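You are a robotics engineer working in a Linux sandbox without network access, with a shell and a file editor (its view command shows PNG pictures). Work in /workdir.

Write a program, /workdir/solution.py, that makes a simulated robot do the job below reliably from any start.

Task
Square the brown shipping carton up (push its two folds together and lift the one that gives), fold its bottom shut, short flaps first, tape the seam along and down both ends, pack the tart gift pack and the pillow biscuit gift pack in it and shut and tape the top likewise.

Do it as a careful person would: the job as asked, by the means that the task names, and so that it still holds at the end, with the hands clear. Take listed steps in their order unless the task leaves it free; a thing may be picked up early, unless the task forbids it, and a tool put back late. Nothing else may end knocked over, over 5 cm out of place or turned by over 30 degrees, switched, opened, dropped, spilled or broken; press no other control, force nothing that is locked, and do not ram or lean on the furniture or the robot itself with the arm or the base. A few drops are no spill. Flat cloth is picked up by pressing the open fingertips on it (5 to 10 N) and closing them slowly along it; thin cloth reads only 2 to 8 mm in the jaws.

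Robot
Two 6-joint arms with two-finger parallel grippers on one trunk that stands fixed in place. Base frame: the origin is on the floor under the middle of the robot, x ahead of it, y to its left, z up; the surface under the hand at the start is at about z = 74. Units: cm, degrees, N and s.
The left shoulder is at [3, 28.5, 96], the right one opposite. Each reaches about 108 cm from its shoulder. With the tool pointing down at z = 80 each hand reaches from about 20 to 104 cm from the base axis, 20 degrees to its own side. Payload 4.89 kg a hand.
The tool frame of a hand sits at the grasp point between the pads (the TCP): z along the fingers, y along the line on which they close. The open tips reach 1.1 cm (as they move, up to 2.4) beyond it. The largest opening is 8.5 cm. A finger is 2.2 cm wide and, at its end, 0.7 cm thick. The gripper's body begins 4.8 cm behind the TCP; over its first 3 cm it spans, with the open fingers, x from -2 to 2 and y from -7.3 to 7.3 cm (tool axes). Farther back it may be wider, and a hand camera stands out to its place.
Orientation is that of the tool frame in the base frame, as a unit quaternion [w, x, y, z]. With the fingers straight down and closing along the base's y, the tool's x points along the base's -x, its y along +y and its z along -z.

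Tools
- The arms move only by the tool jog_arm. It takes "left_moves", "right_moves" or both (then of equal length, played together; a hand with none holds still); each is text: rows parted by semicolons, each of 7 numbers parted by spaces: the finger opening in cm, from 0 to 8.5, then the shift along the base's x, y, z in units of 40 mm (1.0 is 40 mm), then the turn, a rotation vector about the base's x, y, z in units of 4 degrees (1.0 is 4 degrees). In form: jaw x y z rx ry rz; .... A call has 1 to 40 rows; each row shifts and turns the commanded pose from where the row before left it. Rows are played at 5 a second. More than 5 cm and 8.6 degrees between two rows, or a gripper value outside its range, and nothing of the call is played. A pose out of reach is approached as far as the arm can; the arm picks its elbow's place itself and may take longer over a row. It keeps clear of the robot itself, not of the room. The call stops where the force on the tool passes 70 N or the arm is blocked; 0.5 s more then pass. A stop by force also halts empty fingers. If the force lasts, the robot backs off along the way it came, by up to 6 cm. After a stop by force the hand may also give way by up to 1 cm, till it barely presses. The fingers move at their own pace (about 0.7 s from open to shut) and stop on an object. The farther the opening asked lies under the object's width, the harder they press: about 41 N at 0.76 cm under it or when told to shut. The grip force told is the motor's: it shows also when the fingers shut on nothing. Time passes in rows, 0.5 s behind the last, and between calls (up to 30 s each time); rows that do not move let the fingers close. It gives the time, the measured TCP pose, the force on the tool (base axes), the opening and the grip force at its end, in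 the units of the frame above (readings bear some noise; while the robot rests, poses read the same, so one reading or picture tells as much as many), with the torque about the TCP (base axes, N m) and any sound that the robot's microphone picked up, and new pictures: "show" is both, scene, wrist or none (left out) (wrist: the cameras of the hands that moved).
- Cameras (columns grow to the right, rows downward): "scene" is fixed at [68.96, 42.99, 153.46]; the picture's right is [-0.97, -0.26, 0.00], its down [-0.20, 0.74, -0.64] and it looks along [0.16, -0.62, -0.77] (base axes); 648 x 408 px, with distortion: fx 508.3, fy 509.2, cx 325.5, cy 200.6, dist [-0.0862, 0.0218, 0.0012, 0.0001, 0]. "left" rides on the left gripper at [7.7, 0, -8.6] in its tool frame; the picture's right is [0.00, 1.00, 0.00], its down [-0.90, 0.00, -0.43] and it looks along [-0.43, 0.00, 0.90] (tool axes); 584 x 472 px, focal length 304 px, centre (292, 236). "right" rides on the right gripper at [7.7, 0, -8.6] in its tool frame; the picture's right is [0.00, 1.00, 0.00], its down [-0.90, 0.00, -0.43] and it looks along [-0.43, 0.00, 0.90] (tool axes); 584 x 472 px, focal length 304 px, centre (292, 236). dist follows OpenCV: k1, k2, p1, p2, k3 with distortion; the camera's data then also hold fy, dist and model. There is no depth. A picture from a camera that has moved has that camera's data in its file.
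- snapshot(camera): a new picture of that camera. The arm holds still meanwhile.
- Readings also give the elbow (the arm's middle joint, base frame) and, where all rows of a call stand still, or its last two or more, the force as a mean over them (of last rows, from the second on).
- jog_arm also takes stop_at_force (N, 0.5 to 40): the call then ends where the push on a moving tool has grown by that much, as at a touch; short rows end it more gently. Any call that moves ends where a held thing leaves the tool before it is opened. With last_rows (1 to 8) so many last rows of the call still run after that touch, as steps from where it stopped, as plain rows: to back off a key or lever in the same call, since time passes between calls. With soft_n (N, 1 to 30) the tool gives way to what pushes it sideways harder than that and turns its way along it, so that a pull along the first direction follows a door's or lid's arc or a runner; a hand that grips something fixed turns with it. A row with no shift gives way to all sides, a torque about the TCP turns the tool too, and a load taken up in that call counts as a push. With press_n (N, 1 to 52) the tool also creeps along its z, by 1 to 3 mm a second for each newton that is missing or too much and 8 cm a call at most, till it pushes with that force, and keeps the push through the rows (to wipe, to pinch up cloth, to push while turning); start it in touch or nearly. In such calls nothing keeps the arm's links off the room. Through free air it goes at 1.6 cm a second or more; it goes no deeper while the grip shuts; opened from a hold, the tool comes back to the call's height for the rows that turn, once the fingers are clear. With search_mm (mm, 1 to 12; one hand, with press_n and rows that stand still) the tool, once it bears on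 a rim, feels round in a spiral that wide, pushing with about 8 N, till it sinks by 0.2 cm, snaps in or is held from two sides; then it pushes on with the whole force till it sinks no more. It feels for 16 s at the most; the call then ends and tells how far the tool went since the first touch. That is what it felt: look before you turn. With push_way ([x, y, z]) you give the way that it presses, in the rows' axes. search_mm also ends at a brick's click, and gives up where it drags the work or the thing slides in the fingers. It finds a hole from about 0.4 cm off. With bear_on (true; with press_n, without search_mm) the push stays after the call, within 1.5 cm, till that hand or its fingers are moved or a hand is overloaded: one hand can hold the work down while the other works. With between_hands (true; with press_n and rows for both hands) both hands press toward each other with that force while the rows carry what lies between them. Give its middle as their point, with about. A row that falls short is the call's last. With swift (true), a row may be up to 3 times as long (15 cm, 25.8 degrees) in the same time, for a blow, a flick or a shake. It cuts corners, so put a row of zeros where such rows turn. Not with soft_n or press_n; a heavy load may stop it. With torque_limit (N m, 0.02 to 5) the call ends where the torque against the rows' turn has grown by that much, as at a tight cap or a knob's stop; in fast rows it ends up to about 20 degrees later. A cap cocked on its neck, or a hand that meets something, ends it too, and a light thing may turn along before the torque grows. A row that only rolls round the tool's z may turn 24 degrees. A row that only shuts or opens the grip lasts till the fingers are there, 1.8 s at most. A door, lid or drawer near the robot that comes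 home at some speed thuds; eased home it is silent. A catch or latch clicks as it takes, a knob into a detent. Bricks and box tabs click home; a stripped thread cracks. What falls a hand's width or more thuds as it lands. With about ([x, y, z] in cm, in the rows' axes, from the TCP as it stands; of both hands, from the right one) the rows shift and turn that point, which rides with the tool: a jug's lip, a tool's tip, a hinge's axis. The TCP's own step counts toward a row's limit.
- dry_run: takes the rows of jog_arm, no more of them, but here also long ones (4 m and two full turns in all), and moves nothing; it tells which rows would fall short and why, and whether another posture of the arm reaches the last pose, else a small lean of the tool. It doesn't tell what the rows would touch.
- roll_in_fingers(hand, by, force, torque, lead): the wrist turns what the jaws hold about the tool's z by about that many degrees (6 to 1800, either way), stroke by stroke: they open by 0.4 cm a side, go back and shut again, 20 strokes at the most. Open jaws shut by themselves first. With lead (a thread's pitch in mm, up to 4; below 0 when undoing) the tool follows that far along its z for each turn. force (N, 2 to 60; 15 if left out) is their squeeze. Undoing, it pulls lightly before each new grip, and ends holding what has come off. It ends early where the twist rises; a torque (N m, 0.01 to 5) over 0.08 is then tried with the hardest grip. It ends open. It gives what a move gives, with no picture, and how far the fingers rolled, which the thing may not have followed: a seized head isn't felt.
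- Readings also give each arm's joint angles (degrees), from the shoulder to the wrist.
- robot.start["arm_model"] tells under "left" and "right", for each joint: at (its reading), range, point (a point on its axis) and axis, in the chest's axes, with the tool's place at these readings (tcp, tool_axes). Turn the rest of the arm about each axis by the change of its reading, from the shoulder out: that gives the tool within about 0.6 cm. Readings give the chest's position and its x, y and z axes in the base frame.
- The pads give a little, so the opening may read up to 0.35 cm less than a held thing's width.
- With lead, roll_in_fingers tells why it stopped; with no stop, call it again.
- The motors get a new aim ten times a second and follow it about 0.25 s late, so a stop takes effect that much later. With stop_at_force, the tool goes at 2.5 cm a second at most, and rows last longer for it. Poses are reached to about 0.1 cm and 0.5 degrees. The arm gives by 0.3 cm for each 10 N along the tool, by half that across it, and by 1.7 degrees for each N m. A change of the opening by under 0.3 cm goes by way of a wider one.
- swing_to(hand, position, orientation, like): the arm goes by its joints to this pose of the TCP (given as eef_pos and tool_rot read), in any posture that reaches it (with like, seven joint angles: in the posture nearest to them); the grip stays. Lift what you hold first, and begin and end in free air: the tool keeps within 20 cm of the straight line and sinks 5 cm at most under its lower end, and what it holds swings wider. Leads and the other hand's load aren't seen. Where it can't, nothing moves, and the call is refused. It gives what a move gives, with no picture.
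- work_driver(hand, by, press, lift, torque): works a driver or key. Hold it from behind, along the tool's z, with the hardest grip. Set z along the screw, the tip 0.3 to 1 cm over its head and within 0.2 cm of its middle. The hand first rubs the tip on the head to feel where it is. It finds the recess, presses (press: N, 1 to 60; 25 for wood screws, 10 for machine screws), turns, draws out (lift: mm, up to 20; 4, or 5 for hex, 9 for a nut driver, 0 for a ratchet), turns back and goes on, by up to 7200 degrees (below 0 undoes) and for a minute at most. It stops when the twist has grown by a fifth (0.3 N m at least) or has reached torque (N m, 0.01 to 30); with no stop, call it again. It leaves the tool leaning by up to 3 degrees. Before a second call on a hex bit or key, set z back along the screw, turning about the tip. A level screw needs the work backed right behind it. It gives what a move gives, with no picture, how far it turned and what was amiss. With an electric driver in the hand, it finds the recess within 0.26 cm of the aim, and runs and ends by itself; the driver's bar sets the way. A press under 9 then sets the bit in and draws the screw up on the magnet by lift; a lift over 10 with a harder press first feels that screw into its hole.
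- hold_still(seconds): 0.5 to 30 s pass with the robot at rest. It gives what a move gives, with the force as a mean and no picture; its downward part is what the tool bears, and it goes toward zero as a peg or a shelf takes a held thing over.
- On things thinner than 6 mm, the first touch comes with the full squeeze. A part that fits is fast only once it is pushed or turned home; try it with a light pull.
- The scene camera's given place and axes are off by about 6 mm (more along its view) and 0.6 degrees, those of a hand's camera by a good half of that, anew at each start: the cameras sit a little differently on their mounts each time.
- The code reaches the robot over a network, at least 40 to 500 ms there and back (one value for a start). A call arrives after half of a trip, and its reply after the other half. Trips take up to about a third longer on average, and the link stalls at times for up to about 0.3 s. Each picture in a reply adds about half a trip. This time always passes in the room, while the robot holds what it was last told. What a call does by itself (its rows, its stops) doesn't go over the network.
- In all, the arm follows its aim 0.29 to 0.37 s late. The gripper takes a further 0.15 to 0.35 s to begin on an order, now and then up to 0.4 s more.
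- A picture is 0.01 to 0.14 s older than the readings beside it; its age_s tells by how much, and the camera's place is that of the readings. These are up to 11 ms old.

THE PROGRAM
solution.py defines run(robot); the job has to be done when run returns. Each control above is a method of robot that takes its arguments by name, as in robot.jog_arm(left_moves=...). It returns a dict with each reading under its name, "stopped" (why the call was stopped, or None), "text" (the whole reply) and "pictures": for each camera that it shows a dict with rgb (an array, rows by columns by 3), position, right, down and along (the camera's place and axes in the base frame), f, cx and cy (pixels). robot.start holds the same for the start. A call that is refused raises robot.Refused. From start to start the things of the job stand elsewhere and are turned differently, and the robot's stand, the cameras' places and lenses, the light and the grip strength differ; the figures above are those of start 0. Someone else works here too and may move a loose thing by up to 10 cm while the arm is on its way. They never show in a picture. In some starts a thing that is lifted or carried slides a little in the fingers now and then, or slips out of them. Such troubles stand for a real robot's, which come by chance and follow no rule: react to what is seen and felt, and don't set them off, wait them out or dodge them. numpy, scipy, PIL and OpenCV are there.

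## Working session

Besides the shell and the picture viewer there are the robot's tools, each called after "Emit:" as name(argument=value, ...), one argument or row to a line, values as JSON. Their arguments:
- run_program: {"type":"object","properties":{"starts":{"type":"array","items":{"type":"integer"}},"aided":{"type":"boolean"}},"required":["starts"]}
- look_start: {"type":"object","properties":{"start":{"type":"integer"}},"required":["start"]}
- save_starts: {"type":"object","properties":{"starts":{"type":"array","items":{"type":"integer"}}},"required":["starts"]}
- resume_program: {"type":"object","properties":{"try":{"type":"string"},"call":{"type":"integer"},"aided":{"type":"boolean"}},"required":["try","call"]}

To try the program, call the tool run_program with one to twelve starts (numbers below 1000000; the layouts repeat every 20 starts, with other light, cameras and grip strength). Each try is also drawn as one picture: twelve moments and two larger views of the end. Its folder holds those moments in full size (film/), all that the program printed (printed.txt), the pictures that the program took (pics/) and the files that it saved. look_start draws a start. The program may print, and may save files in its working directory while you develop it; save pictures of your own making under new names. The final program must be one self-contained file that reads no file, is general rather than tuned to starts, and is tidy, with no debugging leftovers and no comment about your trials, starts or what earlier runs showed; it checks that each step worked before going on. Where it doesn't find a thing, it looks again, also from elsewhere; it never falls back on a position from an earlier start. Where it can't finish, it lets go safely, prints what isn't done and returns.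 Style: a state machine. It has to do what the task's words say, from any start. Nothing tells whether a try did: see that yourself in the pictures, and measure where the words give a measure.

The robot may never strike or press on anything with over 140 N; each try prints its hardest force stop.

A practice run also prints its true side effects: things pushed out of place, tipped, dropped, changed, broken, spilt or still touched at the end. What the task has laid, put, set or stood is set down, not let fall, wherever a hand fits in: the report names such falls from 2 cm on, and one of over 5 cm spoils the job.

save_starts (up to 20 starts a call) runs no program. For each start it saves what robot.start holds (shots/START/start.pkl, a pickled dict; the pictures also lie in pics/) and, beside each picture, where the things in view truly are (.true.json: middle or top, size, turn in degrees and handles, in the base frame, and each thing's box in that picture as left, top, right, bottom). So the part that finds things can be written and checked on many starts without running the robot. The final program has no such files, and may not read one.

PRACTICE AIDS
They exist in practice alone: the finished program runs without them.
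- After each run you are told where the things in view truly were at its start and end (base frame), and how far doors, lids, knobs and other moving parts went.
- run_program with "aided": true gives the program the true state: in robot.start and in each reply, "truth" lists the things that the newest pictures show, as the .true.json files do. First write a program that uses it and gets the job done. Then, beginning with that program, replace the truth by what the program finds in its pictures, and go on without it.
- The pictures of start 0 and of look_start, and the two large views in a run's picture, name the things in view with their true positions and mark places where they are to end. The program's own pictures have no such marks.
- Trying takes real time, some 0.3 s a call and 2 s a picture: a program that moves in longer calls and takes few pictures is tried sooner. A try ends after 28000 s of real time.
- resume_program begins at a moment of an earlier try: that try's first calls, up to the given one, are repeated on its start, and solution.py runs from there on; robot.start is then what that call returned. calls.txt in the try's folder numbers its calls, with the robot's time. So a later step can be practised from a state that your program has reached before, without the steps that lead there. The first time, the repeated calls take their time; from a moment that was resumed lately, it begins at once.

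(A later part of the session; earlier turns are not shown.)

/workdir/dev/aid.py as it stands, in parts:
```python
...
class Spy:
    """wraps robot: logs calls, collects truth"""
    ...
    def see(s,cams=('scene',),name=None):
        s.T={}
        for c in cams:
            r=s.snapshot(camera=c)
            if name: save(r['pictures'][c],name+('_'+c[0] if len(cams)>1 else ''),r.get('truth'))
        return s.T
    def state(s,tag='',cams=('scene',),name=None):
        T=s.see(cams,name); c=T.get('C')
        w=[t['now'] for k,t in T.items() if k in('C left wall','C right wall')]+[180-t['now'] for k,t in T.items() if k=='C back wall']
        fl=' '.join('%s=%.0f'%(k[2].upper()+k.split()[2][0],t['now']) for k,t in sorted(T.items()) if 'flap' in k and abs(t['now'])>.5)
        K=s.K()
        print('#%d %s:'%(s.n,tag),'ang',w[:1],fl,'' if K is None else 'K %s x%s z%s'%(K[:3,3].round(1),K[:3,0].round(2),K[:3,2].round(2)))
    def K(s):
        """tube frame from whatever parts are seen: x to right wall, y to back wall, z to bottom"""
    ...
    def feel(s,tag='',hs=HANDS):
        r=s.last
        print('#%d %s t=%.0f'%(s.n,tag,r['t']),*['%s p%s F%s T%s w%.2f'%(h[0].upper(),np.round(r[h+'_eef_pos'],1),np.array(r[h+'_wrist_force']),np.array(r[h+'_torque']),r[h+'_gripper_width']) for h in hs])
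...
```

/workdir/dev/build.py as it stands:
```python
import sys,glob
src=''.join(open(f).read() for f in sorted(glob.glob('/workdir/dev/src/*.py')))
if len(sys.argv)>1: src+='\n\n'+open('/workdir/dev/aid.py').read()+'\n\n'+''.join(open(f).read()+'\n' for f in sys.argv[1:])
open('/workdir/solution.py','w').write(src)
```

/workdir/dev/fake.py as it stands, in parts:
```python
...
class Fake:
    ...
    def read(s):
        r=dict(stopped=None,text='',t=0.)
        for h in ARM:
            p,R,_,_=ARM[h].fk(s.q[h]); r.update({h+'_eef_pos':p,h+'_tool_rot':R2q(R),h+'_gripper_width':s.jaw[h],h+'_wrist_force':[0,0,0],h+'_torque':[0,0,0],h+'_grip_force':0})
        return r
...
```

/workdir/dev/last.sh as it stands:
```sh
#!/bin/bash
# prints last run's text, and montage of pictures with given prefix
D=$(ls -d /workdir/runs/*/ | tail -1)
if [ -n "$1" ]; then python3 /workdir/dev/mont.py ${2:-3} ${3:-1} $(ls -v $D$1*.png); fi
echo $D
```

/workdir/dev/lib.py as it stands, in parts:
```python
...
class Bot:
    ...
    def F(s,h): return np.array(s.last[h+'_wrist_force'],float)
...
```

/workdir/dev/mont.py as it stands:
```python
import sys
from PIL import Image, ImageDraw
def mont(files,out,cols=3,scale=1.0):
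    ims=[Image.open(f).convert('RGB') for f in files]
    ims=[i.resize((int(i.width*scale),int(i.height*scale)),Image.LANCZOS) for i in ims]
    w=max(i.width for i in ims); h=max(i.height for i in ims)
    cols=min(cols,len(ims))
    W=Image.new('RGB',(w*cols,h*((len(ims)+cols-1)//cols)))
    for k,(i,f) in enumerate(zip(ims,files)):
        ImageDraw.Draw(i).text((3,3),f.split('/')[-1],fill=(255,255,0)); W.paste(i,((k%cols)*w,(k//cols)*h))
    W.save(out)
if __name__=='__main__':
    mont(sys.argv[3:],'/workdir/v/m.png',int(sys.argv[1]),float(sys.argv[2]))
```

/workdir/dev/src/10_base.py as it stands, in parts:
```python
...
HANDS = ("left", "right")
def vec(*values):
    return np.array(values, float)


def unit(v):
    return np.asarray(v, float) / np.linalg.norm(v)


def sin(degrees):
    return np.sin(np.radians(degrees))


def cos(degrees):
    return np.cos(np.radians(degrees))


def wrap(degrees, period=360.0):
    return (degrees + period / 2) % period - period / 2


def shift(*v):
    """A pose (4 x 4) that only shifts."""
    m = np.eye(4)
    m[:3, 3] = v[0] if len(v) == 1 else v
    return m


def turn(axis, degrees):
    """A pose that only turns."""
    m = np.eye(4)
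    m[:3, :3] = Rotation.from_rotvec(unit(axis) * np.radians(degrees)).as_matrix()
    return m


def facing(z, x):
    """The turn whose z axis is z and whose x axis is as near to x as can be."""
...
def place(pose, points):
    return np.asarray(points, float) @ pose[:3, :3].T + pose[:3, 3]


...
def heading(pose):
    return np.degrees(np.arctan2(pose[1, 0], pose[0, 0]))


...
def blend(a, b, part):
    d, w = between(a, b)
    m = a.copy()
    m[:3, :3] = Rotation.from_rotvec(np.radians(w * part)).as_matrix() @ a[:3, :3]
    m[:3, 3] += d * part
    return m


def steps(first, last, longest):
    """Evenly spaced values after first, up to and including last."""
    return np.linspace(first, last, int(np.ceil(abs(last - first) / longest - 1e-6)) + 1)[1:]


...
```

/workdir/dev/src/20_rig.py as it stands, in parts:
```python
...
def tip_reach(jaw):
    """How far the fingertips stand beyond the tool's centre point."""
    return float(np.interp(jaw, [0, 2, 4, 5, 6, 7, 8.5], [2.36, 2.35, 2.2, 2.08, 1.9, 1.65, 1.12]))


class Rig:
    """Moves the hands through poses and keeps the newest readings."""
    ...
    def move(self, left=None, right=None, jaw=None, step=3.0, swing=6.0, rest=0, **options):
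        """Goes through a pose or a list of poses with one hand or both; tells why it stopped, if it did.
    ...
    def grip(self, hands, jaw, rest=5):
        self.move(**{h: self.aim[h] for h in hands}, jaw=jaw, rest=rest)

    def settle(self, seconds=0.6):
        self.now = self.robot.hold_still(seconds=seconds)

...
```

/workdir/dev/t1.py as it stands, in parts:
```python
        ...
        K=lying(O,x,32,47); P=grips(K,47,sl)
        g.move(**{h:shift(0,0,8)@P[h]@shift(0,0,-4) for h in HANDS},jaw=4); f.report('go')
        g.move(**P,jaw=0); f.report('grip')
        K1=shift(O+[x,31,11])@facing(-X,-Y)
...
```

```bash
cd /workdir
cat > dev/e2.py <<'EOF'
TABLE=74.
def lean(toward,deg,camera):
    return facing(-Z*cos(deg)-unit(toward)*sin(deg),camera)
def tip(point,ori,jaw,x=0.,y=0.):
    return shift(point)@ori@shift(-x,-y,-tip_reach(jaw))
def both(W): return {h:[w[h] for w in W] for h in HANDS}
def flat(r):
    r.state('flat'); K=r.K(); return shift(*K[:2,3],TABLE)@turn(Z,heading(K))
def slide(g,r,F,goal):
    def hands(F,z):
        return dict(left=tip(place(F,[-9,0,z+.75]),lean(vec(-.6,1,0),25,-X),0),right=tip(place(F,[5,0,z+1.0]),lean(vec(-.5,-1,0),5,-X),0))
    g.move(**hands(F,14),jaw=0); g.move(**hands(F,1.2))
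    for h in HANDS:
        g.move(**{h:hands(F,-1.2)[h]},stop_at_force=3,step=.3)
    z={h:g.aim[h][2,3]-hands(F,0)[h][2,3]-.4 for h in HANDS}; print(z)
    at=lambda F:{h:hands(F,z[h])[h] for h in HANDS}
    g.move(**at(F),rest=3); r.feel('press')
    g.move(**both([at(blend(F,goal,t)) for t in steps(0,1,.1)]),step=1,rest=2); r.feel('slid')
    g.move(**hands(goal,8))
def square(g,r,F,to):
    ex=F[:3,0]
    def L(x,deg): return tip(place(F,[x,0,.15+2.2*sin(deg)]),lean(-ex,deg,-ex) ,5,x=-1.1)
    def R(x,z): return tip(place(F,[x,0,z]),lean(ex,20,ex),5,x=-1.1)
    g.move(left=shift(0,0,8)@L(-17.8,0),right=shift(0,0,8)@R(18,.84),jaw=5)
    g.move(left=L(-17.8,0),right=R(18,.84),step=1.5)
    g.move(left=L(-17.,0),step=.5)
    g.move(right=R(15,.84),stop_at_force=5,step=.15)
    xc=(place(g.aim['right'],[-1.1,0,tip_reach(5)])-F[:3,3])@ex; print('xc',xc)
    g.move(right=[R(xc-.5,.84),R(xc-.6,2.4),R(xc-1.2,2.5)],step=.3,rest=3); r.feel('pop'); r.state()
    def pair(a,by=0):
        deg=np.interp(a,[45,80],[0,26]); h=.15+2.2*sin(deg)
        xl=-17+min(0,-.35*sin(a)) if h<.6 else -17+(h-.35)/np.tan(np.radians(a))-.35/sin(a)
        give=np.interp(a,[8,25,45],[1.1,.7,.4]); S=shift(by*(to-F[:3,3]))
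        return dict(left=S@L(xl,deg),right=S@R(xc-14+14*cos(a)-give*cos(a/2),.35+14*sin(a)-give*sin(a/2)*.8))
    def go(W):
        st=g.move(**both(W),rest=2)
        if st: g.move(**W[-1])
    go([pair(a) for a in steps(9,45,3)]); r.feel(45); r.state()
    go([pair(45,t) for t in steps(0,1,.1)]); r.feel('carried'); r.state()
    go([pair(a,1) for a in steps(45,90,3)]); r.feel(90); r.state()
    go([pair(a,1) for a in steps(90,40,3)]); r.feel(40); r.state()
    g.move(left=shift(-1.5*ex+Z)@g.aim['left'],right=shift(2.5*ex)@g.aim['right'],step=.5)
    g.move(left=shift(0,0,20)@g.aim['left'],right=shift(0,0,10)@g.aim['right'])
    r.state('free')
def grips(K,a,slant=(40,35),bend=(0,0),along=1.5):
    return {h:K@shift(s*10,0,4.65)@turn(Z,a-90)@shift(s*.175,along,0)@turn(Y,b)@shift(0,0,6.)@facing(-Z*cos(sl)-Y*sin(sl),-Y) for h,s,sl,b in zip(HANDS,(-1,1),slant,bend)}
def table(r):
    r.see(('scene','right')); gx,gy=r.T['blue tape gun']['centre'][:2]; return vec(gx-15.3,gy,TABLE)
def part1(g,r,O):
    goal=shift(O+[5,24.5,0])@turn(Z,-90)
    slide(g,r,flat(r),goal); F=flat(r); print(F[:3,3]-O,heading(F))
    square(g,r,F,vec(max(69,O[0]+5),O[1]+24.5,TABLE))
def part2(g,r,O):
    r.state(); K=r.K(); a=r.ang; P=grips(K,a)
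    g.move(**{h:shift(0,0,12)@P[h]@shift(0,0,-6) for h in HANDS},jaw=5)
    g.move(**{h:P[h]@shift(0,0,-6) for h in HANDS}); r.state('pre',('left','right'),'pre')
    g.move(**P,step=1.5); g.grip(HANDS,0); r.feel('grip'); r.state()
    K1=shift(K[0,3],O[1]+31,74+9.5)@facing(-X,-Y)
    g.move(**both([grips(shift(0,0,1.5*sin(180*t))@blend(K,K1,t),a+(90-a)*t) for t in steps(0,1,.1)]),rest=4); r.feel(90); r.state()
    a=90
    for a1 in (110,125,140,120,105,90,80,90):
        g.move(**both([grips(K1,x) for x in steps(a,a1,5)]),rest=5); a=a1; r.feel(a1); r.state()
    K2=shift(max(66,O[0]+8),O[1]+31,74+12.25)@turn(Z,-20)
    g.move(**both([grips(shift(0,0,5*sin(180*t)+t)@blend(K1,K2,t),90,bend=vec(-30,-25)*t) for t in steps(0,1,.05)]),rest=3); r.feel('up'); r.state()
    P=grips(K2,90,bend=(-30,-25)); g.move(**P,step=.4,rest=3); r.feel('down'); r.state()
    g.grip(['right'],4); g.move(right=[P['right']@shift(0,0,-5),shift(0,-12,8)@P['right']@shift(0,0,-5)]); r.state('right off')
    P=grips(K2,90); g.move(left=[grips(K2,90,bend=(b,0))['left'] for b in (-20,-10,0)]); g.grip(['left'],4); g.move(left=P['left']@shift(0,0,-10)); r.state('stood',name='stood'); print(K2[:3,3])
def run(robot):
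    r=Spy(robot); g=Rig(r); O=table(r)
    part1(g,r,O); part2(g,r,O)
EOF
python3 dev/build.py dev/e2.py
```

```text
(no output)
```

Emit:
run_program(
  starts=[19],
  aided=true,
)

```text
start 19: the program ran to its end; ended at 103 s after 65 calls; force stops 0; side effects: none; picture: runs/010_start19/film.png
truly, at the start (base frame, cm): brown shipping carton middle [76.4, -8.3, 74.2], turned -91.0 degrees; tart gift pack middle [73.0, 10.5, 75.9], turned 12.0 degrees; brown shipping carton inside top [72.0, -8.2, 81.3], turned -91.0 degrees; pillow biscuit gift pack middle [91.5, 10.1, 75.9], turned 178.0 degrees; brown shipping carton back bottom flap middle [67.5, -22.1, 75.1], turned to 0.0 degrees (shut 90.0, open 0.0); blue tape gun middle [74.3, -44.5, 76.9], turned 2.0 degrees; brown shipping carton back wall middle [76.1, -22.3, 75.1], turned to 178.0 degrees (shut 90.0, open 0.0); brown shipping carton back top flap middle [84.7, -22.5, 75.1], turned to 0.0 degrees (shut 90.0, open 0.0); brown shipping carton front bottom flap middle [67.8, -8.2, 74.2], turned to 0.0 degrees (shut 90.0, open 0.0); brown shipping carton left bottom flap middle [68.3, -5.1, 74.8], turned to 0.0 degrees (shut 90.0, open 0.0); brown shipping carton left wall middle [76.5, -5.3, 74.8], turned to 2.0 degrees (shut 90.0, open 0.0); brown shipping carton front top flap middle [85.1, -8.5, 74.2], turned to 0.0 degrees (shut 90.0, open 0.0); brown shipping carton left top flap middle [84.7, -5.5, 74.8], turned to 0.0 degrees (shut 90.0, open 0.0)
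truly, at the end (base frame, cm): brown shipping carton middle [64.7, -7.1, 74.2], turned -28.0 degrees; tart gift pack middle [73.0, 10.5, 75.9], turned 11.0 degrees; brown shipping carton inside top [62.6, -11.1, 81.3], turned -28.0 degrees; pillow biscuit gift pack middle [91.5, 10.1, 75.9], turned 178.0 degrees; brown shipping carton back bottom flap middle [70.7, -20.0, 82.8], turned to 1.4 degrees (shut 90.0, open 0.0); brown shipping carton left wall middle [60.7, -5.1, 78.7], turned to 36.3 degrees (shut 90.0, open 0.0); brown shipping carton left top flap middle [64.6, 2.2, 78.7], turned to 0.3 degrees (shut 90.0, open 0.0); brown shipping carton back wall middle [74.7, -12.3, 82.9], turned to 143.7 degrees (shut 90.0, open 0.0); brown shipping carton left bottom flap middle [56.9, -12.4, 78.7], turned to -0.2 degrees (shut 90.0, open 0.0); brown shipping carton back top flap middle [78.7, -4.7, 82.9], turned to 0.0 degrees (shut 90.0, open 0.0); brown shipping carton right bottom flap middle [74.8, -21.7, 78.4], turned to 0.7 degrees (shut 90.0, open 0.0); brown shipping carton right wall middle [78.7, -14.4, 78.4], turned to 36.3 degrees (shut 90.0, open 0.0); brown shipping carton front top flap middle [68.7, 0.5, 74.2], turned to 1.2 degrees (shut 90.0, open 0.0); brown shipping carton front bottom flap middle [60.7, -14.8, 74.2], turned to 1.1 degrees (shut 90.0, open 0.0); brown shipping carton right top flap middle [82.5, -7.1, 78.4], turned to -0.1 degrees (shut 90.0, open 0.0); blue tape gun middle [74.3, -44.5, 76.9], turned 2.0 degrees
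truly, parts that move: brown shipping carton back bottom flap turns from 90 (shut) to 0 (open) degrees: 0 at the start, 0 to 2.6 on the way, 1.4 at the end; brown shipping carton back wall turns from 90 (shut) to 0 (open) degrees: 178 at the start, 86.9 to 178 on the way, 143.7 at the end; brown shipping carton back top flap turns from 90 (shut) to 0 (open) degrees: 0 at the start, 0 to 0 on the way, 0 at the end; brown shipping carton front bottom flap turns from 90 (shut) to 0 (open) degrees: 0 at the start, 0 to 1.4 on the way, 1.1 at the end; brown shipping carton left bottom flap turns from 90 (shut) to 0 (open) degrees: 0 at the start, -2.2 to 1.7 on the way, -0.2 at the end; brown shipping carton left wall turns from 90 (shut) to 0 (open) degrees: 2 at the start, 2 to 93.1 on the way, 36.3 at the end; brown shipping carton front top flap turns from 90 (shut) to 0 (open) degrees: 0 at the start, 0 to 8.3 on the way, 1.2 at the end; brown shipping carton left top flap turns from 90 (shut) to 0 (open) degrees: 0 at the start, 0 to 2.9 on the way, 0.3 at the end
1 125 t=70 L p[58.6 -2.5 84.6] F[-0.8 -0.1 -0.8] T[ 0.04  0.14 -0.03] w0.41 R p[ 58.3 -22.7  85.5] F[-0.1 -0.3  0.8] T[ 0.01  0.01 -0.01] w0.01
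#42 : ang [61.1] Bb=1 Ft=1 Lb=-2 K [72.9 -8.5 90.3] x[ 0.09 -0.46  0.88] z[-1.   -0.04  0.08]
#43 140 t=72 L p[58.5 -2.2 84.3] F[ 0.6 -0.9 -0.6] T[ 0.05  0.12 -0.01] w0.41 R p[ 58.4 -22.4  85.3] F[-0.5  0.4  0.9] T[0.   0.04 0.01] w0.01
#44 : ang [53.3] Bb=1 Ft=1 Lb=-2 K [72.9 -5.1 91.5] x[ 0.1  -0.08  0.99] z[-0.99 -0.03  0.1 ]
#45 120 t=75 L p[58.5 -2.6 84.7] F[-0.6 -0.5 -0.7] T[0.05 0.1  0.04] w0.41 R p[ 58.4 -22.8  85.6] F[ 0.1 -0.1  1.1] T[0.02 0.   0.02] w0.01
#46 : ang [52.8] Bb=1 Ft=1 Lb=-2 K [73.  -7.8 90.5] x[ 0.1  -0.41  0.91] z[-0.99 -0.06  0.09]
#47 105 t=77 L p[58.5 -2.9 84.9] F[ 0.1 -0.1 -1.4] T[ 0.1   0.09 -0.01] w0.30 R p[ 58.4 -23.2  85.7] F[ 0.6  1.2 -1.2] T[-0.05  0.    0.03] w0.01
#48 : ang [53.0] Bb=1 Ft=1 Lb=-1 K [72.7 -9.8 89.2] x[ 0.07 -0.63  0.77] z[-1.   -0.04  0.06]
#49 90 t=80 L p[58.5 -3.4 85. ] F[ 0.3  0.1 -0.4] T[0.05 0.   0.  ] w0.30 R p[ 58.3 -23.6  85.8] F[-0.7  0.8 -0.7] T[ 0.02  0.   -0.04] w0.01
#50 : ang [57.0] Bb=1 Ft=1 Lb=1 K [ 72.  -12.1  86.9] x[ 0.01 -0.85  0.53] z[-1.    0.02  0.05]
#51 80 t=82 L p[58.5 -3.5 85. ] F[-0.3 -0.1  0.2] T[0.08 0.12 0.01] w0.30 R p[ 58.3 -23.9  85.7] F[ 0.1 -0.1  0.6] T[-0.01 -0.01 -0.02] w0.01
#52 : ang [59.3] Bb=1 Ft=1 Lb=1 K [ 72.  -12.6  85. ] x[ 0.   -0.94  0.34] z[-1.    0.01  0.05]
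#53 90 t=84 L p[58.6 -3.4 85. ] F[ 0.  -0.4 -0.4] T[ 0.09 -0.01 -0.03] w0.30 R p[ 58.3 -23.6  85.7] F[-0.2  0.3  0.7] T[ 0.01 -0.03  0.02] w0.01
#54 : ang [59.9] Bb=1 Ft=1 K [ 72.2 -12.2  86.4] x[ 0.02 -0.88  0.48] z[-1.    0.    0.05]
  !55 stopped in row 23 (left hand): the held thing left the tool; the commanded pose is now the measured one 
#55 up t=89 L p[55.2 -7.5 97.2] F[-0.1 -0.4  0. ] T[ 0.02 -0.03  0.03] w0.00 R p[ 74.7 -14.6  98.1] F[0.7 0.1 1.9] T[ 0.18  0.07 -0.07] w0.01
#56 : ang [87.8] Bb=2 Fb=1 Ft=5 Lt=1 Rb=4 K [67.4 -0.  89.9] x[ 0.95 -0.12  0.27] z[-0.29 -0.57  0.77]
#57 down t=92 L p[55.1 -7.5 96.5] F[-1.9  1.   9.4] T[0.44 0.02 0.09] w0.00 R p[ 74.8 -14.9  96.7] F[ 4.  -5.1  7.4] T[0.79 0.01 0.14] w0.01
#58 : ang [91.4] Bb=3 Fb=1 Ft=8 Lb=-2 Lt=3 Rb=6 K [67.3  0.  89.1] x[ 0.97 -0.15  0.21] z[-0.26 -0.58  0.78]
#61 right off: ang [36.3] Bb=1 Fb=1 Ft=1 Rb=1 K [69.7 -9.7 78.5] x[ 0.89 -0.46  0.  ] z[-0.46 -0.89 -0.  ]
#65 stood: ang [36.3] Bb=1 Fb=1 Ft=1 Rb=1 K [69.7 -9.7 78.5] x[ 0.89 -0.46  0.  ] z[-0.46 -0.89 -0.  ]
[ 67.   -13.5   86.25]
```

```bash
cd /workdir && head -c -1300 runs/010_start19/printed.txt; dev/last.sh pre 2 1
```

```text
#3 flat: ang [2.0]  K [ 76.3 -15.3  74.7] x[-0.02 -1.    0.  ] z[-1.    0.02 -0.  ]
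{'left': np.float64(0.2411136225935081), 'right': np.float64(-0.09101948749651856)}
#8 press t=10 L p[75.9 -5.5 77.4] F[-2.2 -1.   6.3] T[-0.05  0.08 -0.02] w0.00 R p[ 76.1 -20.5  77.6] F[1.9 0.3 6.1] T[ 0.02  0.01 -0.03] w0.00
#9 slid t=15 L p[ 63.7 -10.   77.4] F[1.6 2.  7.8] T[ 0.05 -0.02  0.  ] w0.00 R p[ 64.  -25.   77.6] F[ 2.8 -0.6  8.3] T[-0.02  0.03  0.  ] w0.00
#11 flat: ang [2.0]  K [ 64.6 -19.7  74.7] x[-0.01 -1.    0.  ] z[-1.    0.01 -0.  ]
[ 5.58 24.8   0.  ] -90.38546921109558
xc 16.837528366493178
#16 pop t=30 L p[64.8 -1.  76.3] F[-0.7 13.8  1.4] T[ 0.23  0.01 -0.02] w5.00 R p[ 64.6 -37.6  78.2] F[ -0.6 -15.1   1.1] T[-0.23  0.03  0.15] w5.00
#17 : ang [8.9]  K [ 64.8 -19.   75.4] x[-0. -1.  0.] z[-1.  0. -0.]
#18 45 t=33 L p[64.8 -1.1 76.2] F[ 1.1  7.  -0.4] T[ 0.11  0.01 -0.02] w5.00 R p[ 64.4 -33.9  85.8] F[ 0.7 -5.6  3. ] T[-0.04  0.04  0.04] w5.00
#19 : ang [44.7]  K [ 64.7 -17.3  79.3] x[-0. -1.  0.] z[-1.  0.  0.]
#20 carried t=37 L p[69.2 -1.4 76.2] F[-1.2  6.  -0.9] T[ 0.08  0.07 -0.06] w5.00 R p[ 68.8 -34.3  85.7] F[-0.6 -5.3  2.9] T[0.   0.04 0.02] w5.06
#21 : ang [44.4]  K [ 69.1 -17.6  79.3] x[-0. -1.  0.] z[-1.  0.  0.]
#22 90 t=41 L p[69.1 -0.6 76.5] F[ 0.7  2.3 -1.1] T[0.04 0.   0.05] w5.00 R p[ 68.9 -24.3  90. ] F[-1.2 -1.6  7.8] T[ 0.08  0.09 -0.02] w5.06
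#23 : ang [93.1]  K [ 69.1 -12.7  81.8] x[-0.   -1.   -0.05] z[-1.  0.  0.]
#24 40 t=46 L p[69.1 -1.5 76.4] F[-0.5  5.5  2. ] T[ 0.04 -0.05  0.03] w5.05 R p[ 68.9 -35.   85. ] F[-2.3 -7.3  6.1] T[0.   0.03 0.17] w5.09
#25 : ang [40.5]  K [ 69.1 -18.   78.9] x[-0. -1. -0.] z[-1.  0.  0.]
#28 free: ang [39.2]  K [ 69.1 -18.1  78.8] x[-0. -1.  0.] z[-1.  0.  0.]
#29 : ang [39.2]  K [ 69.1 -18.1  78.8] x[-0. -1.  0.] z[-1.  0.  0.]
  !31  right hand out of reach, approached as far as the arm can: row 4 (row 4: the arm would meet the robot's body; short by 0.7 cm and 0.0 degrees)
#33 pre: ang [39.2]  K [ 69.1 -18.1  78.8] x[-0. -1. -0.] z[-1.  0.  0.]
#35 grip t=61 L p[58.5 -9.1 80. ] F[0.5 0.6 2.7] T[ 0.2  -0.05  0.03] w0.45 R p[ 58.3 -29.3  80.3] F[ 0.6 -0.4  0.3] T[-0.01  0.04  0.  ] w0.01
#36 : ang [34.6] Bb=1 Lb=2 K [ 72.5 -16.   78.4] x[ 0.07 -1.    0.  ] z[-1.   -0.07 -0.01]
#37 90 t=65 L p[58.6 -3.3 85. ] F[-0.6  0.1  0. ] T[ 0.11 -0.11  0.01] w0.41 R p[ 58.4 -23.6  85.8] F[ 0.4 -0.5 -0.7] T[-0.04  0.02  0.02] w0.01
#38 : ang [61.2] Bb=1 Ft=2 Lb=-2 K [ 72.9 -11.5  86. ] x[ 0.1  -0.89  0.45] z[-1.   -0.08  0.05]
#39 110 t=67 L p[58.6 -2.8 84.8] F[ 0.4  0.3 -0.9] T[ 0.08  0.18 -0.02] w0.41 R p[ 58.4 -23.1  85.7] F[ 0.1 -0.7  0.3] T[ 0.   -0.03  0.01] w0.01
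#40 : ang [61.2] Bb=1 Ft=1 Lb=-2 K [ 72.9 -10.1  88.7] x[ 0.1  -0.68  0.73] z[-1.   -0.07  0.07]
#41 125 t=70 L p[58.6 -2.5 84.6] F[-0.8 -0.1 -0.8] T[ 0.04  0.14 -0.03] w0.41 R p[ 58.3 -22.7  85.5] F[-0.1 -0.3  0.8] T[ 0.01  0.01 -0.01] w0.01
#42 : ang [61.1] Bb=1 Ft=1 Lb=-2 K [72.9 -8.5 90.3] x[ 0.09 -0.46  0.88] z[-1.   -0.04  0.08]
#43 140 t=72 L p[58.5 -2.2 84.3] F[ 0.6 -0.9 -0.6] T[ 0.05  0.12 -0.01] w0.41 R p[ 58.4 -22.4  85.3] F[-0.5  0.4  0.9] T[0.   0.04 0.01] w0.01
#44 : ang [53.3] Bb=1 Ft=1 Lb=-2 K [72.9 -5.1 91.5] x[ 0.1  -0.08  0.99] z[-0.99 -0.03  0.1 ]
#45 120 t=75 L p[58.5 -2.6 84.7] F[-0.6 -0.5 -0.7] T[0.05 0.1  0.04] w0.41 R p[ 58.4 -22.8  85.6] F[ 0.1 -0.1  1.1] T[0.02 0.   0.02] w0.01
#46 : ang [52.8] Bb=1 Ft=1 Lb=-2 K [73.  -7.8 90.5] x[ 0.1  -0.41  0.91] z[-0.99 -0.06  0.09]
#47 105 t=77 L p[58.5 -2.9 84.9] F[ 0.1 -0.1 -1.4] T[ 0.1   0.09 -0.01] w0.30 R p[ 58.4 -23.2  85.7] F[ 0.6  1.2 -1.2] T[-0.05  0.    0.03] w0.01
#48 : ang [53.0] Bb=1 Ft=1 Lb=-1 K [72.7 -9.8 89.2] x[ 0.07 -0.63  0.77] z[-1.   -0.04  0.06]
#49 90 t=80 L p[58.5 -3.4 85. ] F[ 0.3  0.1 -0.4] T[0.05 0.   0.  ] w0.30 R p[ 58.3 -23.6  85.8] F[-0.7  0.8 -0.7] T[ 0.02  0.   -0.04] w0.01
#50 : ang [57.0] Bb=1 Ft=1 Lb=1 K [ 72.  -12.1  86.9] x[ 0.01 -0.85  0.53] z[-1.    0.02  0.05]
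#51 80 t=82 L/workdir/runs/010_start19/
```

View /workdir/v/m.png

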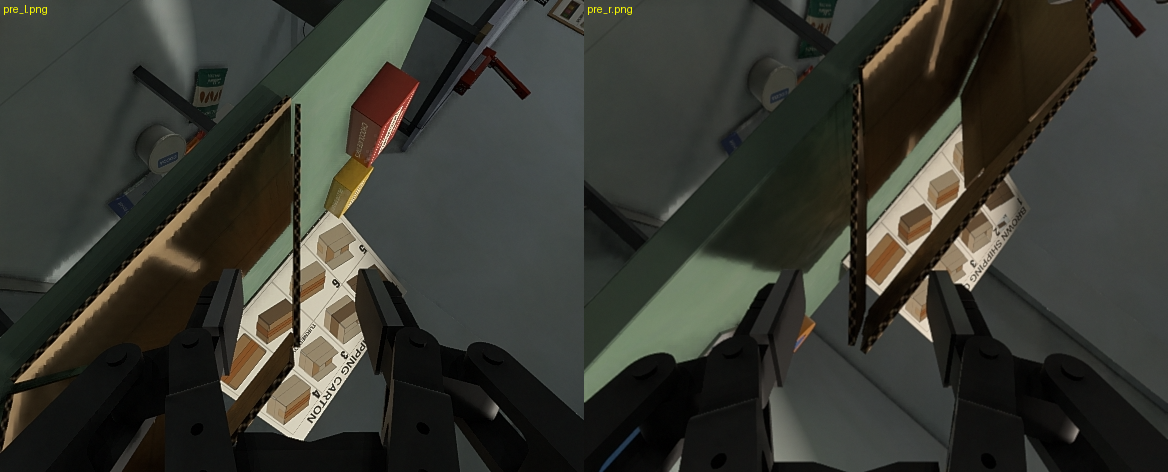

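```bash
cd /workdir && python3 - <<'EOF'
s=open('dev/e2.py').read()
s=s.replace("go([pair(a,1) for a in steps(90,40,3)]); r.feel(40); r.state()","go([pair(a,1) for a in steps(90,52,3)]); r.feel(52); r.state()")
s=s.replace("r.feel(45); r.state()","").replace("r.feel('carried'); r.state()","").replace("r.feel(90); r.state()\n    go","r.feel(90)\n    go")
s=s.replace("""def grips(K,a,slant=(40,35),bend=(0,0),along=1.5):
    return {h:K@shift(s*10,0,4.65)@turn(Z,a-90)@shift(s*.175,along,0)""","""def grips(K,a,slant=(40,35),bend=(0,0)):
    return {h:K@shift(s*10,0,4.65)@turn(Z,a-90)@shift(s*.175,-s*1.5-.5,0)""")
s=s.replace("for h in HANDS},jaw=5)\n    g.move(**{h:P[h]@shift(0,0,-6) for h in HANDS}); r.state('pre',('left','right'),'pre')","for h in HANDS},jaw=4)\n    g.move(**{h:P[h]@shift(0,0,-6) for h in HANDS})")
s=s.replace("(110,125,140,120,105,90,80,90)","(115,140,115,100,90,80,90)").replace("r.feel(a1); r.state()","r.feel(a1)")
s=s[:s.index('def run')]+'''
def ends(B,th,rho=5.3):
    """B: middle of the short flaps' hinge plane, x along the seam"""
    o={}
    for h,s,deg in zip(HANDS,(-1,1),(15,5)):
        p=vec(s*(10-rho*sin(th)+.35*cos(th)),0,rho*cos(th)+.35*sin(th))
        o[h]=B@tip(p,lean(s*X,deg,s*X),0,x=-1.1 if th<90+deg else 1.1)
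    return o
def upright(r,h=4.65):
    K=r.K(); 
    if K[2,2]<0: K=K@turn(X,180)
    y=wrap(heading(K),180); return shift(0,0,h)@shift(K[:3,3])@turn(Z,y)
def part3(g,r,O):
    r.state(); B=upright(r); print(B[:3,3],heading(B))
    P=ends(B,-12); g.move(**{h:shift(0,0,9)@P[h] for h in HANDS},jaw=0); g.move(**P)
    a=-12
    for a1 in (90,115,130,145):
        g.move(**both([ends(B,t) for t in steps(a,a1,6)]),rest=3); r.feel(a1); r.state()
        a=a1-65; g.move(**both([ends(B,t) for t in steps(a1,a,8)]),rest=3); r.state('back')
    g.move(**{h:shift(0,0,14)@g.aim[h] for h in HANDS}); r.state('free',('scene','left'),'short'); g.settle(10); r.state('10s')
def run(robot):
    r=Spy(robot); g=Rig(r); O=table(r)
    part1(g,r,O); part2(g,r,O); part3(g,r,O)
'''
open('dev/e2.py','w').write(s)
EOF
python3 dev/build.py dev/e2.py
```

```text
(no output)
```

Emit:
run_program(
  starts=[19],
  aided=true,
)

```text
start 19: the program ran to its end; ended at 148 s after 75 calls; force stops 0; side effects: none; picture: runs/011_start19/film.png
truly, at the start (base frame, cm): brown shipping carton middle [76.4, -8.3, 74.2], turned -91.0 degrees; tart gift pack middle [73.0, 10.5, 75.9], turned 12.0 degrees; brown shipping carton inside top [72.0, -8.2, 81.3], turned -91.0 degrees; pillow biscuit gift pack middle [91.5, 10.1, 75.9], turned 178.0 degrees; brown shipping carton back bottom flap middle [67.5, -22.1, 75.1], turned to 0.0 degrees (shut 90.0, open 0.0); blue tape gun middle [74.3, -44.5, 76.9], turned 2.0 degrees; brown shipping carton back wall middle [76.1, -22.3, 75.1], turned to 178.0 degrees (shut 90.0, open 0.0); brown shipping carton back top flap middle [84.7, -22.5, 75.1], turned to 0.0 degrees (shut 90.0, open 0.0); brown shipping carton front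 bottom flap middle [67.8, -8.2, 74.2], turned to 0.0 degrees (shut 90.0, open 0.0); brown shipping carton left bottom flap middle [68.3, -5.1, 74.8], turned to 0.0 degrees (shut 90.0, open 0.0); brown shipping carton left wall middle [76.5, -5.3, 74.8], turned to 2.0 degrees (shut 90.0, open 0.0); brown shipping carton front top flap middle [85.1, -8.5, 74.2], turned to 0.0 degrees (shut 90.0, open 0.0); brown shipping carton left top flap middle [84.7, -5.5, 74.8], turned to 0.0 degrees (shut 90.0, open 0.0)
truly, at the end (base frame, cm): brown shipping carton middle [64.1, -19.1, 86.1], turned -16.0 degrees; tart gift pack middle [73.0, 10.5, 75.9], turned 12.0 degrees; brown shipping carton inside top [66.1, -12.2, 90.6], turned -16.0 degrees; pillow biscuit gift pack middle [91.5, 10.1, 75.9], turned 178.0 degrees; brown shipping carton front bottom flap middle [64.1, -19.1, 94.8], turned to -1.4 degrees (shut 90.0, open 0.0); brown shipping carton back bottom flap middle [68.7, -5.4, 94.8], turned to -1.4 degrees (shut 90.0, open 0.0); brown shipping carton left bottom flap middle [59.9, -10.5, 91.6], turned to 77.2 degrees (shut 90.0, open 0.0); brown shipping carton right bottom flap middle [72.8, -14.0, 91.5], turned to 79.2 degrees (shut 90.0, open 0.0); brown shipping carton right wall middle [76.2, -15.1, 86.1], turned to 87.2 degrees (shut 90.0, open 0.0); brown shipping carton left wall middle [56.6, -9.4, 86.1], turned to 87.2 degrees (shut 90.0, open 0.0); brown shipping carton back wall middle [68.7, -5.5, 86.1], turned to 92.8 degrees (shut 90.0, open 0.0); brown shipping carton left top flap middle [56.6, -9.4, 77.9], turned to 0.0 degrees (shut 90.0, open 0.0); brown shipping carton right top flap middle [76.2, -15.1, 77.9], turned to -0.0 degrees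 (shut 90.0, open 0.0); brown shipping carton front top flap middle [64.1, -19.0, 77.5], turned to 0.4 degrees (shut 90.0, open 0.0); brown shipping carton back top flap middle [68.7, -5.5, 77.5], turned to 0.5 degrees (shut 90.0, open 0.0); blue tape gun middle [74.3, -44.5, 76.9], turned 2.0 degrees
truly, parts that move: brown shipping carton back bottom flap turns from 90 (shut) to 0 (open) degrees: 0 at the start, -3.2 to 0 on the way, -1.4 at the end; brown shipping carton back wall turns from 90 (shut) to 0 (open) degrees: 178 at the start, 45 to 178 on the way, 92.8 at the end; brown shipping carton back top flap turns from 90 (shut) to 0 (open) degrees: 0 at the start, 0 to 0.8 on the way, 0.5 at the end; brown shipping carton front bottom flap turns from 90 (shut) to 0 (open) degrees: 0 at the start, -1.5 to 0.1 on the way, -1.4 at the end; brown shipping carton left bottom flap turns from 90 (shut) to 0 (open) degrees: 0 at the start, -28.7 to 140.5 on the way, 77.2 at the end; brown shipping carton left wall turns from 90 (shut) to 0 (open) degrees: 2 at the start, 2 to 135 on the way, 87.2 at the end; brown shipping carton front top flap turns from 90 (shut) to 0 (open) degrees: 0 at the start, 0 to 0.4 on the way, 0.4 at the end; brown shipping carton left top flap turns from 90 (shut) to 0 (open) degrees: 0 at the start, 0 to 0 on the way, 0 at the end
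06 0.01 0.1 ] w0.33
#41 up t=85 L p[55.1 -8.  97.1] F[ 0.6  0.  -2.7] T[0.29 0.17 0.11] w0.36 R p[ 73.5 -18.1  97.5] F[-1.6 -0.4  1.8] T[-0.08  0.25 -0.17] w0.33
#42 : ang [90.5] Bb=-1 Lb=-28 Rb=24 K [ 66.9 -13.7  87.2] x[ 0.93 -0.36 -0.  ] z[0.01 0.01 1.  ]
#43 down t=87 L p[55.1 -8.  96.1] F[-0.2  0.7 -0.7] T[0.39 0.12 0.14] w0.36 R p[ 73.5 -18.1  96.5] F[0.  0.2 1.9] T[ 0.    0.18 -0.13] w0.33
#44 : ang [90.3] Bb=-1 Lb=-29 Rb=24 K [ 66.9 -13.7  86.2] x[ 0.94 -0.35  0.  ] z[0.   0.01 1.  ]
#47 right off: ang [84.3] Bb=-1 Lb=-21 Rb=10 K [ 67.9 -12.9  87.8] x[ 0.96 -0.24  0.15] z[-0.14  0.06  0.99]
#51 stood: ang [82.7] Bb=-1 Lb=-8 Rb=10 K [ 67.9 -12.7  86.1] x[ 0.97 -0.26  0.  ] z[0. 0. 1.]
[ 67.   -13.5   86.25]
#52 : ang [82.7] Bb=-1 Lb=-8 Rb=10 K [ 67.9 -12.7  86.1] x[ 0.97 -0.26  0.  ] z[0. 0. 1.]
[ 67.9  -12.72  90.79] -14.90271663994777
#55 90 t=109 L p[ 61.9 -11.   93.4] F[-0.6  1.2  6.2] T[ 0.    0.06 -0.02] w0.00 R p[ 73.8 -14.4  93.6] F[ 0.6 -1.6  4. ] T[-0.05 -0.06  0.  ] w0.03
#56 : ang [87.2] Bb=-2 Bt=1 Fb=-2 Lb=92 Rb=87 K [ 68.3 -12.7  86.1] x[ 0.96 -0.29 -0.  ] z[ 0. -0.  1.]
#58 back: ang [86.8] Bb=-2 Bt=1 Fb=-2 Lb=47 Rb=45 K [ 68.3 -12.7  86.1] x[ 0.96 -0.28  0.  ] z[-0.  0.  1.]
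#59 115 t=116 L p[ 63.5 -11.4  91.7] F[-0.4 -0.7  2.8] T[0.01 0.02 0.  ] w0.00 R p[ 71.9 -13.9  91.4] F[ 0.3 -1.3  2.9] T[-0.07 -0.05 -0.01] w0.03
#60 : ang [87.2] Bb=-2 Bt=1 Fb=-2 Lb=111 Rb=111 K [ 68.1 -12.7  86.1] x[ 0.96 -0.29  0.  ] z[-0. -0.  1.]
#62 back: ang [87.0] Bb=-2 Bt=1 Fb=-2 Lb=60 Rb=58 K [ 67.5 -12.5  86.1] x[ 0.96 -0.29  0.  ] z[-0. -0.  1.]
#63 130 t=124 L p[ 62.8 -11.2  90.1] F[1.8 0.7 1.3] T[ 0.02 -0.08 -0.02] w0.00 R p[ 72.6 -14.   90.3] F[-1.1 -0.9  3.4] T[-0.06 -0.01  0.  ] w0.03
#64 : ang [87.0] Bb=-2 Bt=1 Fb=-2 Lb=127 Rb=128 K [ 67.7 -12.5  86.1] x[ 0.96 -0.28 -0.  ] z[-0. -0.  1.]
#66 back: ang [87.2] Bb=-2 Bt=1 Fb=-2 Lb=69 Rb=68 K [ 67.3 -12.4  86.1] x[ 0.96 -0.28 -0.  ] z[0. 0. 1.]
#67 145 t=131 L p[ 61.6 -11.   89.1] F[ 3.4 -0.1  1. ] T[ 0.02 -0.05 -0.01] w0.00 R p[ 73.6 -14.3  89.3] F[-2.5  0.8  2.2] T[-0.03  0.02  0.01] w0.03
#68 : ang [86.4] Bb=-1 Bt=1 Fb=-2 Lb=140 Rb=147 K [ 67.3 -12.5  86.1] x[ 0.96 -0.27  0.  ] z[-0.  0.  1.]
#70 back: ang [87.2] Bb=-1 Fb=-1 Lb=86 Rb=79 K [ 66.4 -12.3  86.1] x[ 0.96 -0.28 -0.  ] z[-0. -0.  1.]
#73 free: ang [87.2] Bb=-1 Fb=-1 Lb=77 Rb=79 K [ 66.4 -12.3  86.1] x[ 0.96 -0.28  0.  ] z[-0. -0.  1.]
#75 10s: ang [87.2] Bb=-1 Fb=-1 Lb=77 Rb=79 K [ 66.4 -12.3  86.1] x[ 0.96 -0.28  0.  ] z[-0. -0.  1.]
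```

```bash
cd /workdir && head -c -1300 $(dev/last.sh)printed.txt | tail -n +6
```

```text
[ 5.4  24.76  0.  ] -90.37523781206134
xc 16.77102871855851
#16 pop t=30 L p[64.7 -1.  76.3] F[ 0.  14.4  1.4] T[0.23 0.   0.07] w4.99 R p[ 64.4 -37.6  78.1] F[ -0.7 -14.6   0.8] T[-0.22  0.06  0.1 ] w5.04
#17 : ang [9.2]  K [ 64.6 -19.   75.5] x[-0. -1. -0.] z[-1.  0.  0.]
#20 90 t=41 L p[69.2 -0.6 76.5] F[-0.1  0.9 -1.2] T[0.05 0.02 0.05] w4.99 R p[ 69.  -24.3  90. ] F[-0.8 -1.3  7.2] T[0.05 0.05 0.01] w5.04
#21 52 t=44 L p[69.2 -1.2 76.5] F[ 0.7  2.7 -0.2] T[0.04 0.02 0.04] w5.03 R p[ 68.9 -32.9  87. ] F[-1.4 -4.3  4.5] T[0.06 0.01 0.16] w5.04
#22 : ang [53.1]  K [ 69.1 -16.9  80. ] x[-0. -1. -0.] z[-1.  0.  0.]
#25 free: ang [39.1]  K [ 69.1 -18.   78.8] x[-0. -1.  0.] z[-1.  0.  0.]
#26 : ang [39.1]  K [ 69.1 -18.   78.8] x[-0. -1.  0.] z[-1.  0.  0.]
#30 grip t=59 L p[58.5 -8.7 79.6] F[ 0.5 -0.7 -0.4] T[ 0.01  0.02 -0.01] w0.37 R p[ 58.3 -26.7  77.4] F[ 1.  -0.4  0.5] T[ 0.07 -0.05 -0.03] w0.36
#31 : ang [39.4]  K [ 69.1 -18.   78.8] x[-0. -1. -0.] z[-1.  0. -0.]
#32 90 t=63 L p[58.6 -3.3 84.5] F[ 0.7 -0.7  0.1] T[ 0.05  0.05 -0.01] w0.37 R p[ 58.4 -23.7  81.6] F[0.9 0.5 0.7] T[0.06 0.05 0.02] w0.36
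#33 : ang [89.6]  K [ 69.2 -13.5  83.5] x[-0. -1.  0.] z[-1.  0. -0.]
#34 115 t=65 L p[58.6 -3.  84.3] F[ 0.2 -1.4 -2.2] T[ 0.08 -0.03  0.01] w0.37 R p[ 58.4 -24.6  81.8] F[0.6 2.  1.7] T[0.1  0.11 0.02] w0.36
#35 140 t=68 L p[58.6 -2.8 83.8] F[-0.8 -3.6 -4.8] T[ 0.56  0.05 -0.01] w0.42 R p[ 58.3 -25.1  82.6] F[0.1 3.8 4.9] T[ 0.5   0.05 -0.03] w0.44
#36 115 t=71 L p[58.6 -2.9 84.3] F[-0.4 -1.3 -1.5] T[-0.01  0.03 -0.09] w0.36 R p[ 58.5 -24.5  81.8] F[-0.3  1.5 -0.6] T[0.03 0.05 0.09] w0.33
#37 100 t=73 L p[58.7 -3.2 84.4] F[ 0.  -1.  -1.4] T[ 0.    0.04 -0.08] w0.36 R p[ 58.4 -24.1  81.6] F[0.9 0.9 0.6] T[0.04 0.02 0.03] w0.33
#38 90 t=75 L p[58.6 -3.3 84.5] F[ 0.6  0.2 -0.3] T[-0.01  0.04 -0.08] w0.36 R p[ 58.4 -23.8  81.6] F[0.  2.  0.9] T[0.02 0.07 0.09] w0.33
#39 80 t=77 L p[58.6 -3.5 84.5] F[ 0.6 -0.7  0.5] T[-0.05  0.13 -0.02] w0.36 R p[ 58.3 -23.4  81.6] F[ 0.2  0.9 -0.9] T[ 0.03 -0.03  0.04] w0.33
#40 90 t=80 L p[58.6 -3.3 84.5] F[ 0.3 -2.  -0.8] T[ 0.01  0.12 -0.14] w0.36 R p[ 58.4 -23.7  81.5] F[ 0.2  2.4 -0.2] T[0.06 0.01 0.1 ] w0.33
#41 up t=85 L p[55.1 -8.  97.1] F[ 0.6  0.  -2.7] T[0.29 0.17 0.11] w0.36 R p[ 73.5 -18.1  97.5] F[-1.6 -0.4  1.8] T[-0.08  0.25 -0.17] w0.33
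#42 : ang [90.5] Bb=-1 Lb=-28 Rb=24 K [ 66.9 -13.7  87.2] x[ 0.93 -0.36 -0.  ] z[0.01 0.01 1.  ]
#43 down t=87 L p[55.1 -8.  96.1] F[-0.2  0.7 -0.7] T[0.39 0.12 0.14] w0.36 R p[ 73.5 -18.1  96.5] F[0.  0.2 1.9] T[ 0.    0.18 -0.13] w0.33
#44 : ang [90.3] Bb=-1 Lb=-29 Rb=24 K [ 66.9 -13.7  86.2] x[ 0.94 -0.35  0.  ] z[0.   0.01 1.  ]
#47 right off: ang [84.3] Bb=-1 Lb=-21 Rb=10 K [ 67.9 -12.9  87.8] x[ 0.96 -0.24  0.15] z[-0.14  0.06  0.99]
#51 stood: ang [82.7] Bb=-1 Lb=-8 Rb=10 K [ 67.9 -12.7  86.1] x[ 0.97 -0.26  0.  ] z[0. 0. 1.]
[ 67.   -13.5   86.25]
#52 : ang [82.7] Bb=-1 Lb=-8 Rb=10 K [ 67.9 -12.7  86.1] x[ 0.97 -0.26  0.  ] z[0. 0. 1.]
[ 67.9  -12.72  90.79] -14.90271663994777
#55 90 t=109 L p[ 61.9 -11.   93.4] F[-0.6  1.2  6.2] T[ 0.    0.06 -0.02] w0.00 R p[ 73.8 -14.4  93.6] F[ 0.6 -1.6  4. ] T[-0.05 -0.06  0.  ] w0.03
#56 : ang [87.2] Bb=-2 Bt=1 Fb=-2 Lb=92 Rb=87 K [ 68.3 -12.7  86.1] x[ 0.96 -0.29 -0.  ] z[ 0. -0.  1.]
#58 back: ang [86.8] Bb=-2 Bt=1 Fb=-2 Lb=47 Rb=45 K [ 68.3 -12.7  86.1] x[ 0.96 -0.28  0.  
```

```bash
cd /workdir
cat > dev/e3.py <<'EOF'
def side_right(B,th,x=0,rho=4.3,deg=35):
    p=vec(x,-(7-rho*sin(th)+.35*cos(th)),rho*cos(th)+.35*sin(th))
    return B@tip(p,lean(-Y,deg,-Y),0,x=-1.1 if th<90-deg else 1.1*0)
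def side_left(B,th,x=0,rho=6.,y=0):
    p=vec(x,y+(7-rho*sin(th)+.35*cos(th)),rho*cos(th)+.35*sin(th))
    return B@tip(p,lean(-X,20,-X),4,x=1.1,y=-2.7)
def run(robot):
    r=Spy(robot); g=Rig(r); g.jaw={h:0 for h in HANDS}; r.state(); B=upright(r)
    g.settle(10); r.state('held')
    g.move(**both([ends(B,t) for t in steps(145,65,8)]),rest=3); r.state('back')
    B=upright(r)
    g.move(**both([ends(B,t) for t in steps(65,140,8)]))
    def deep(t):
        return {h:B@tip(vec(s*(10-5.6*sin(t)+.35*cos(t)),0,5.6*cos(t)+.35*sin(t)),lean(s*X,0,s*X),0,x=1.1) for h,s in zip(HANDS,(-1,1))}
    g.move(**both([deep(t) for t in (145,150,155)]),rest=3); r.feel(155); r.state()
    g.move(**both([deep(t) for t in (160,165)]),rest=3); r.feel(165); r.state()
    g.move(**both([deep(t) for t in (155,145)]+[ends(B,t) for t in steps(145,65,8)]),rest=3); r.state('back')
    g.move(**{h:shift(0,0,14)@g.aim[h] for h in HANDS}); r.state('free'); B=upright(r,5.05)
    g.move(left=shift(0,0,10)@side_left(B,-10),right=shift(0,0,10)@side_right(B,-10,rho=5.5),jaw=dict(left=4,right=0))
    g.move(left=side_left(B,-10),right=side_right(B,-10,rho=5.5))
    a=-10
    for a1 in (10,25,40,55):
        T=steps(a,a1,5); a=a1
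        g.move(left=[side_left(B,t) for t in T],right=[side_right(B,t,rho=np.interp(t,[0,55],[5.5,4.3])) for t in T],rest=3); r.feel(a1); r.state()
    g.move(right=[side_right(B,t) for t in steps(55,92,5)],rest=3); r.feel('R90'); r.state()
    g.move(left=[side_left(B,t,x=-6*(t-55)/33) for t in steps(55,88,4)],rest=3); r.feel('L90'); r.state()
    g.move(left=[side_left(B,88,x=-6,y=-3.7),side_left(B,93,x=-6,y=-3.7)],step=.6,rest=3); r.feel('straddle'); r.state()
    g.move(right=shift(0,-8,12)@g.aim['right']); r.feel('alone'); r.state('',('scene','left','right'),'shut')
EOF
python3 dev/build.py dev/e2.py dev/e3.py
```

```text
(no output)
```

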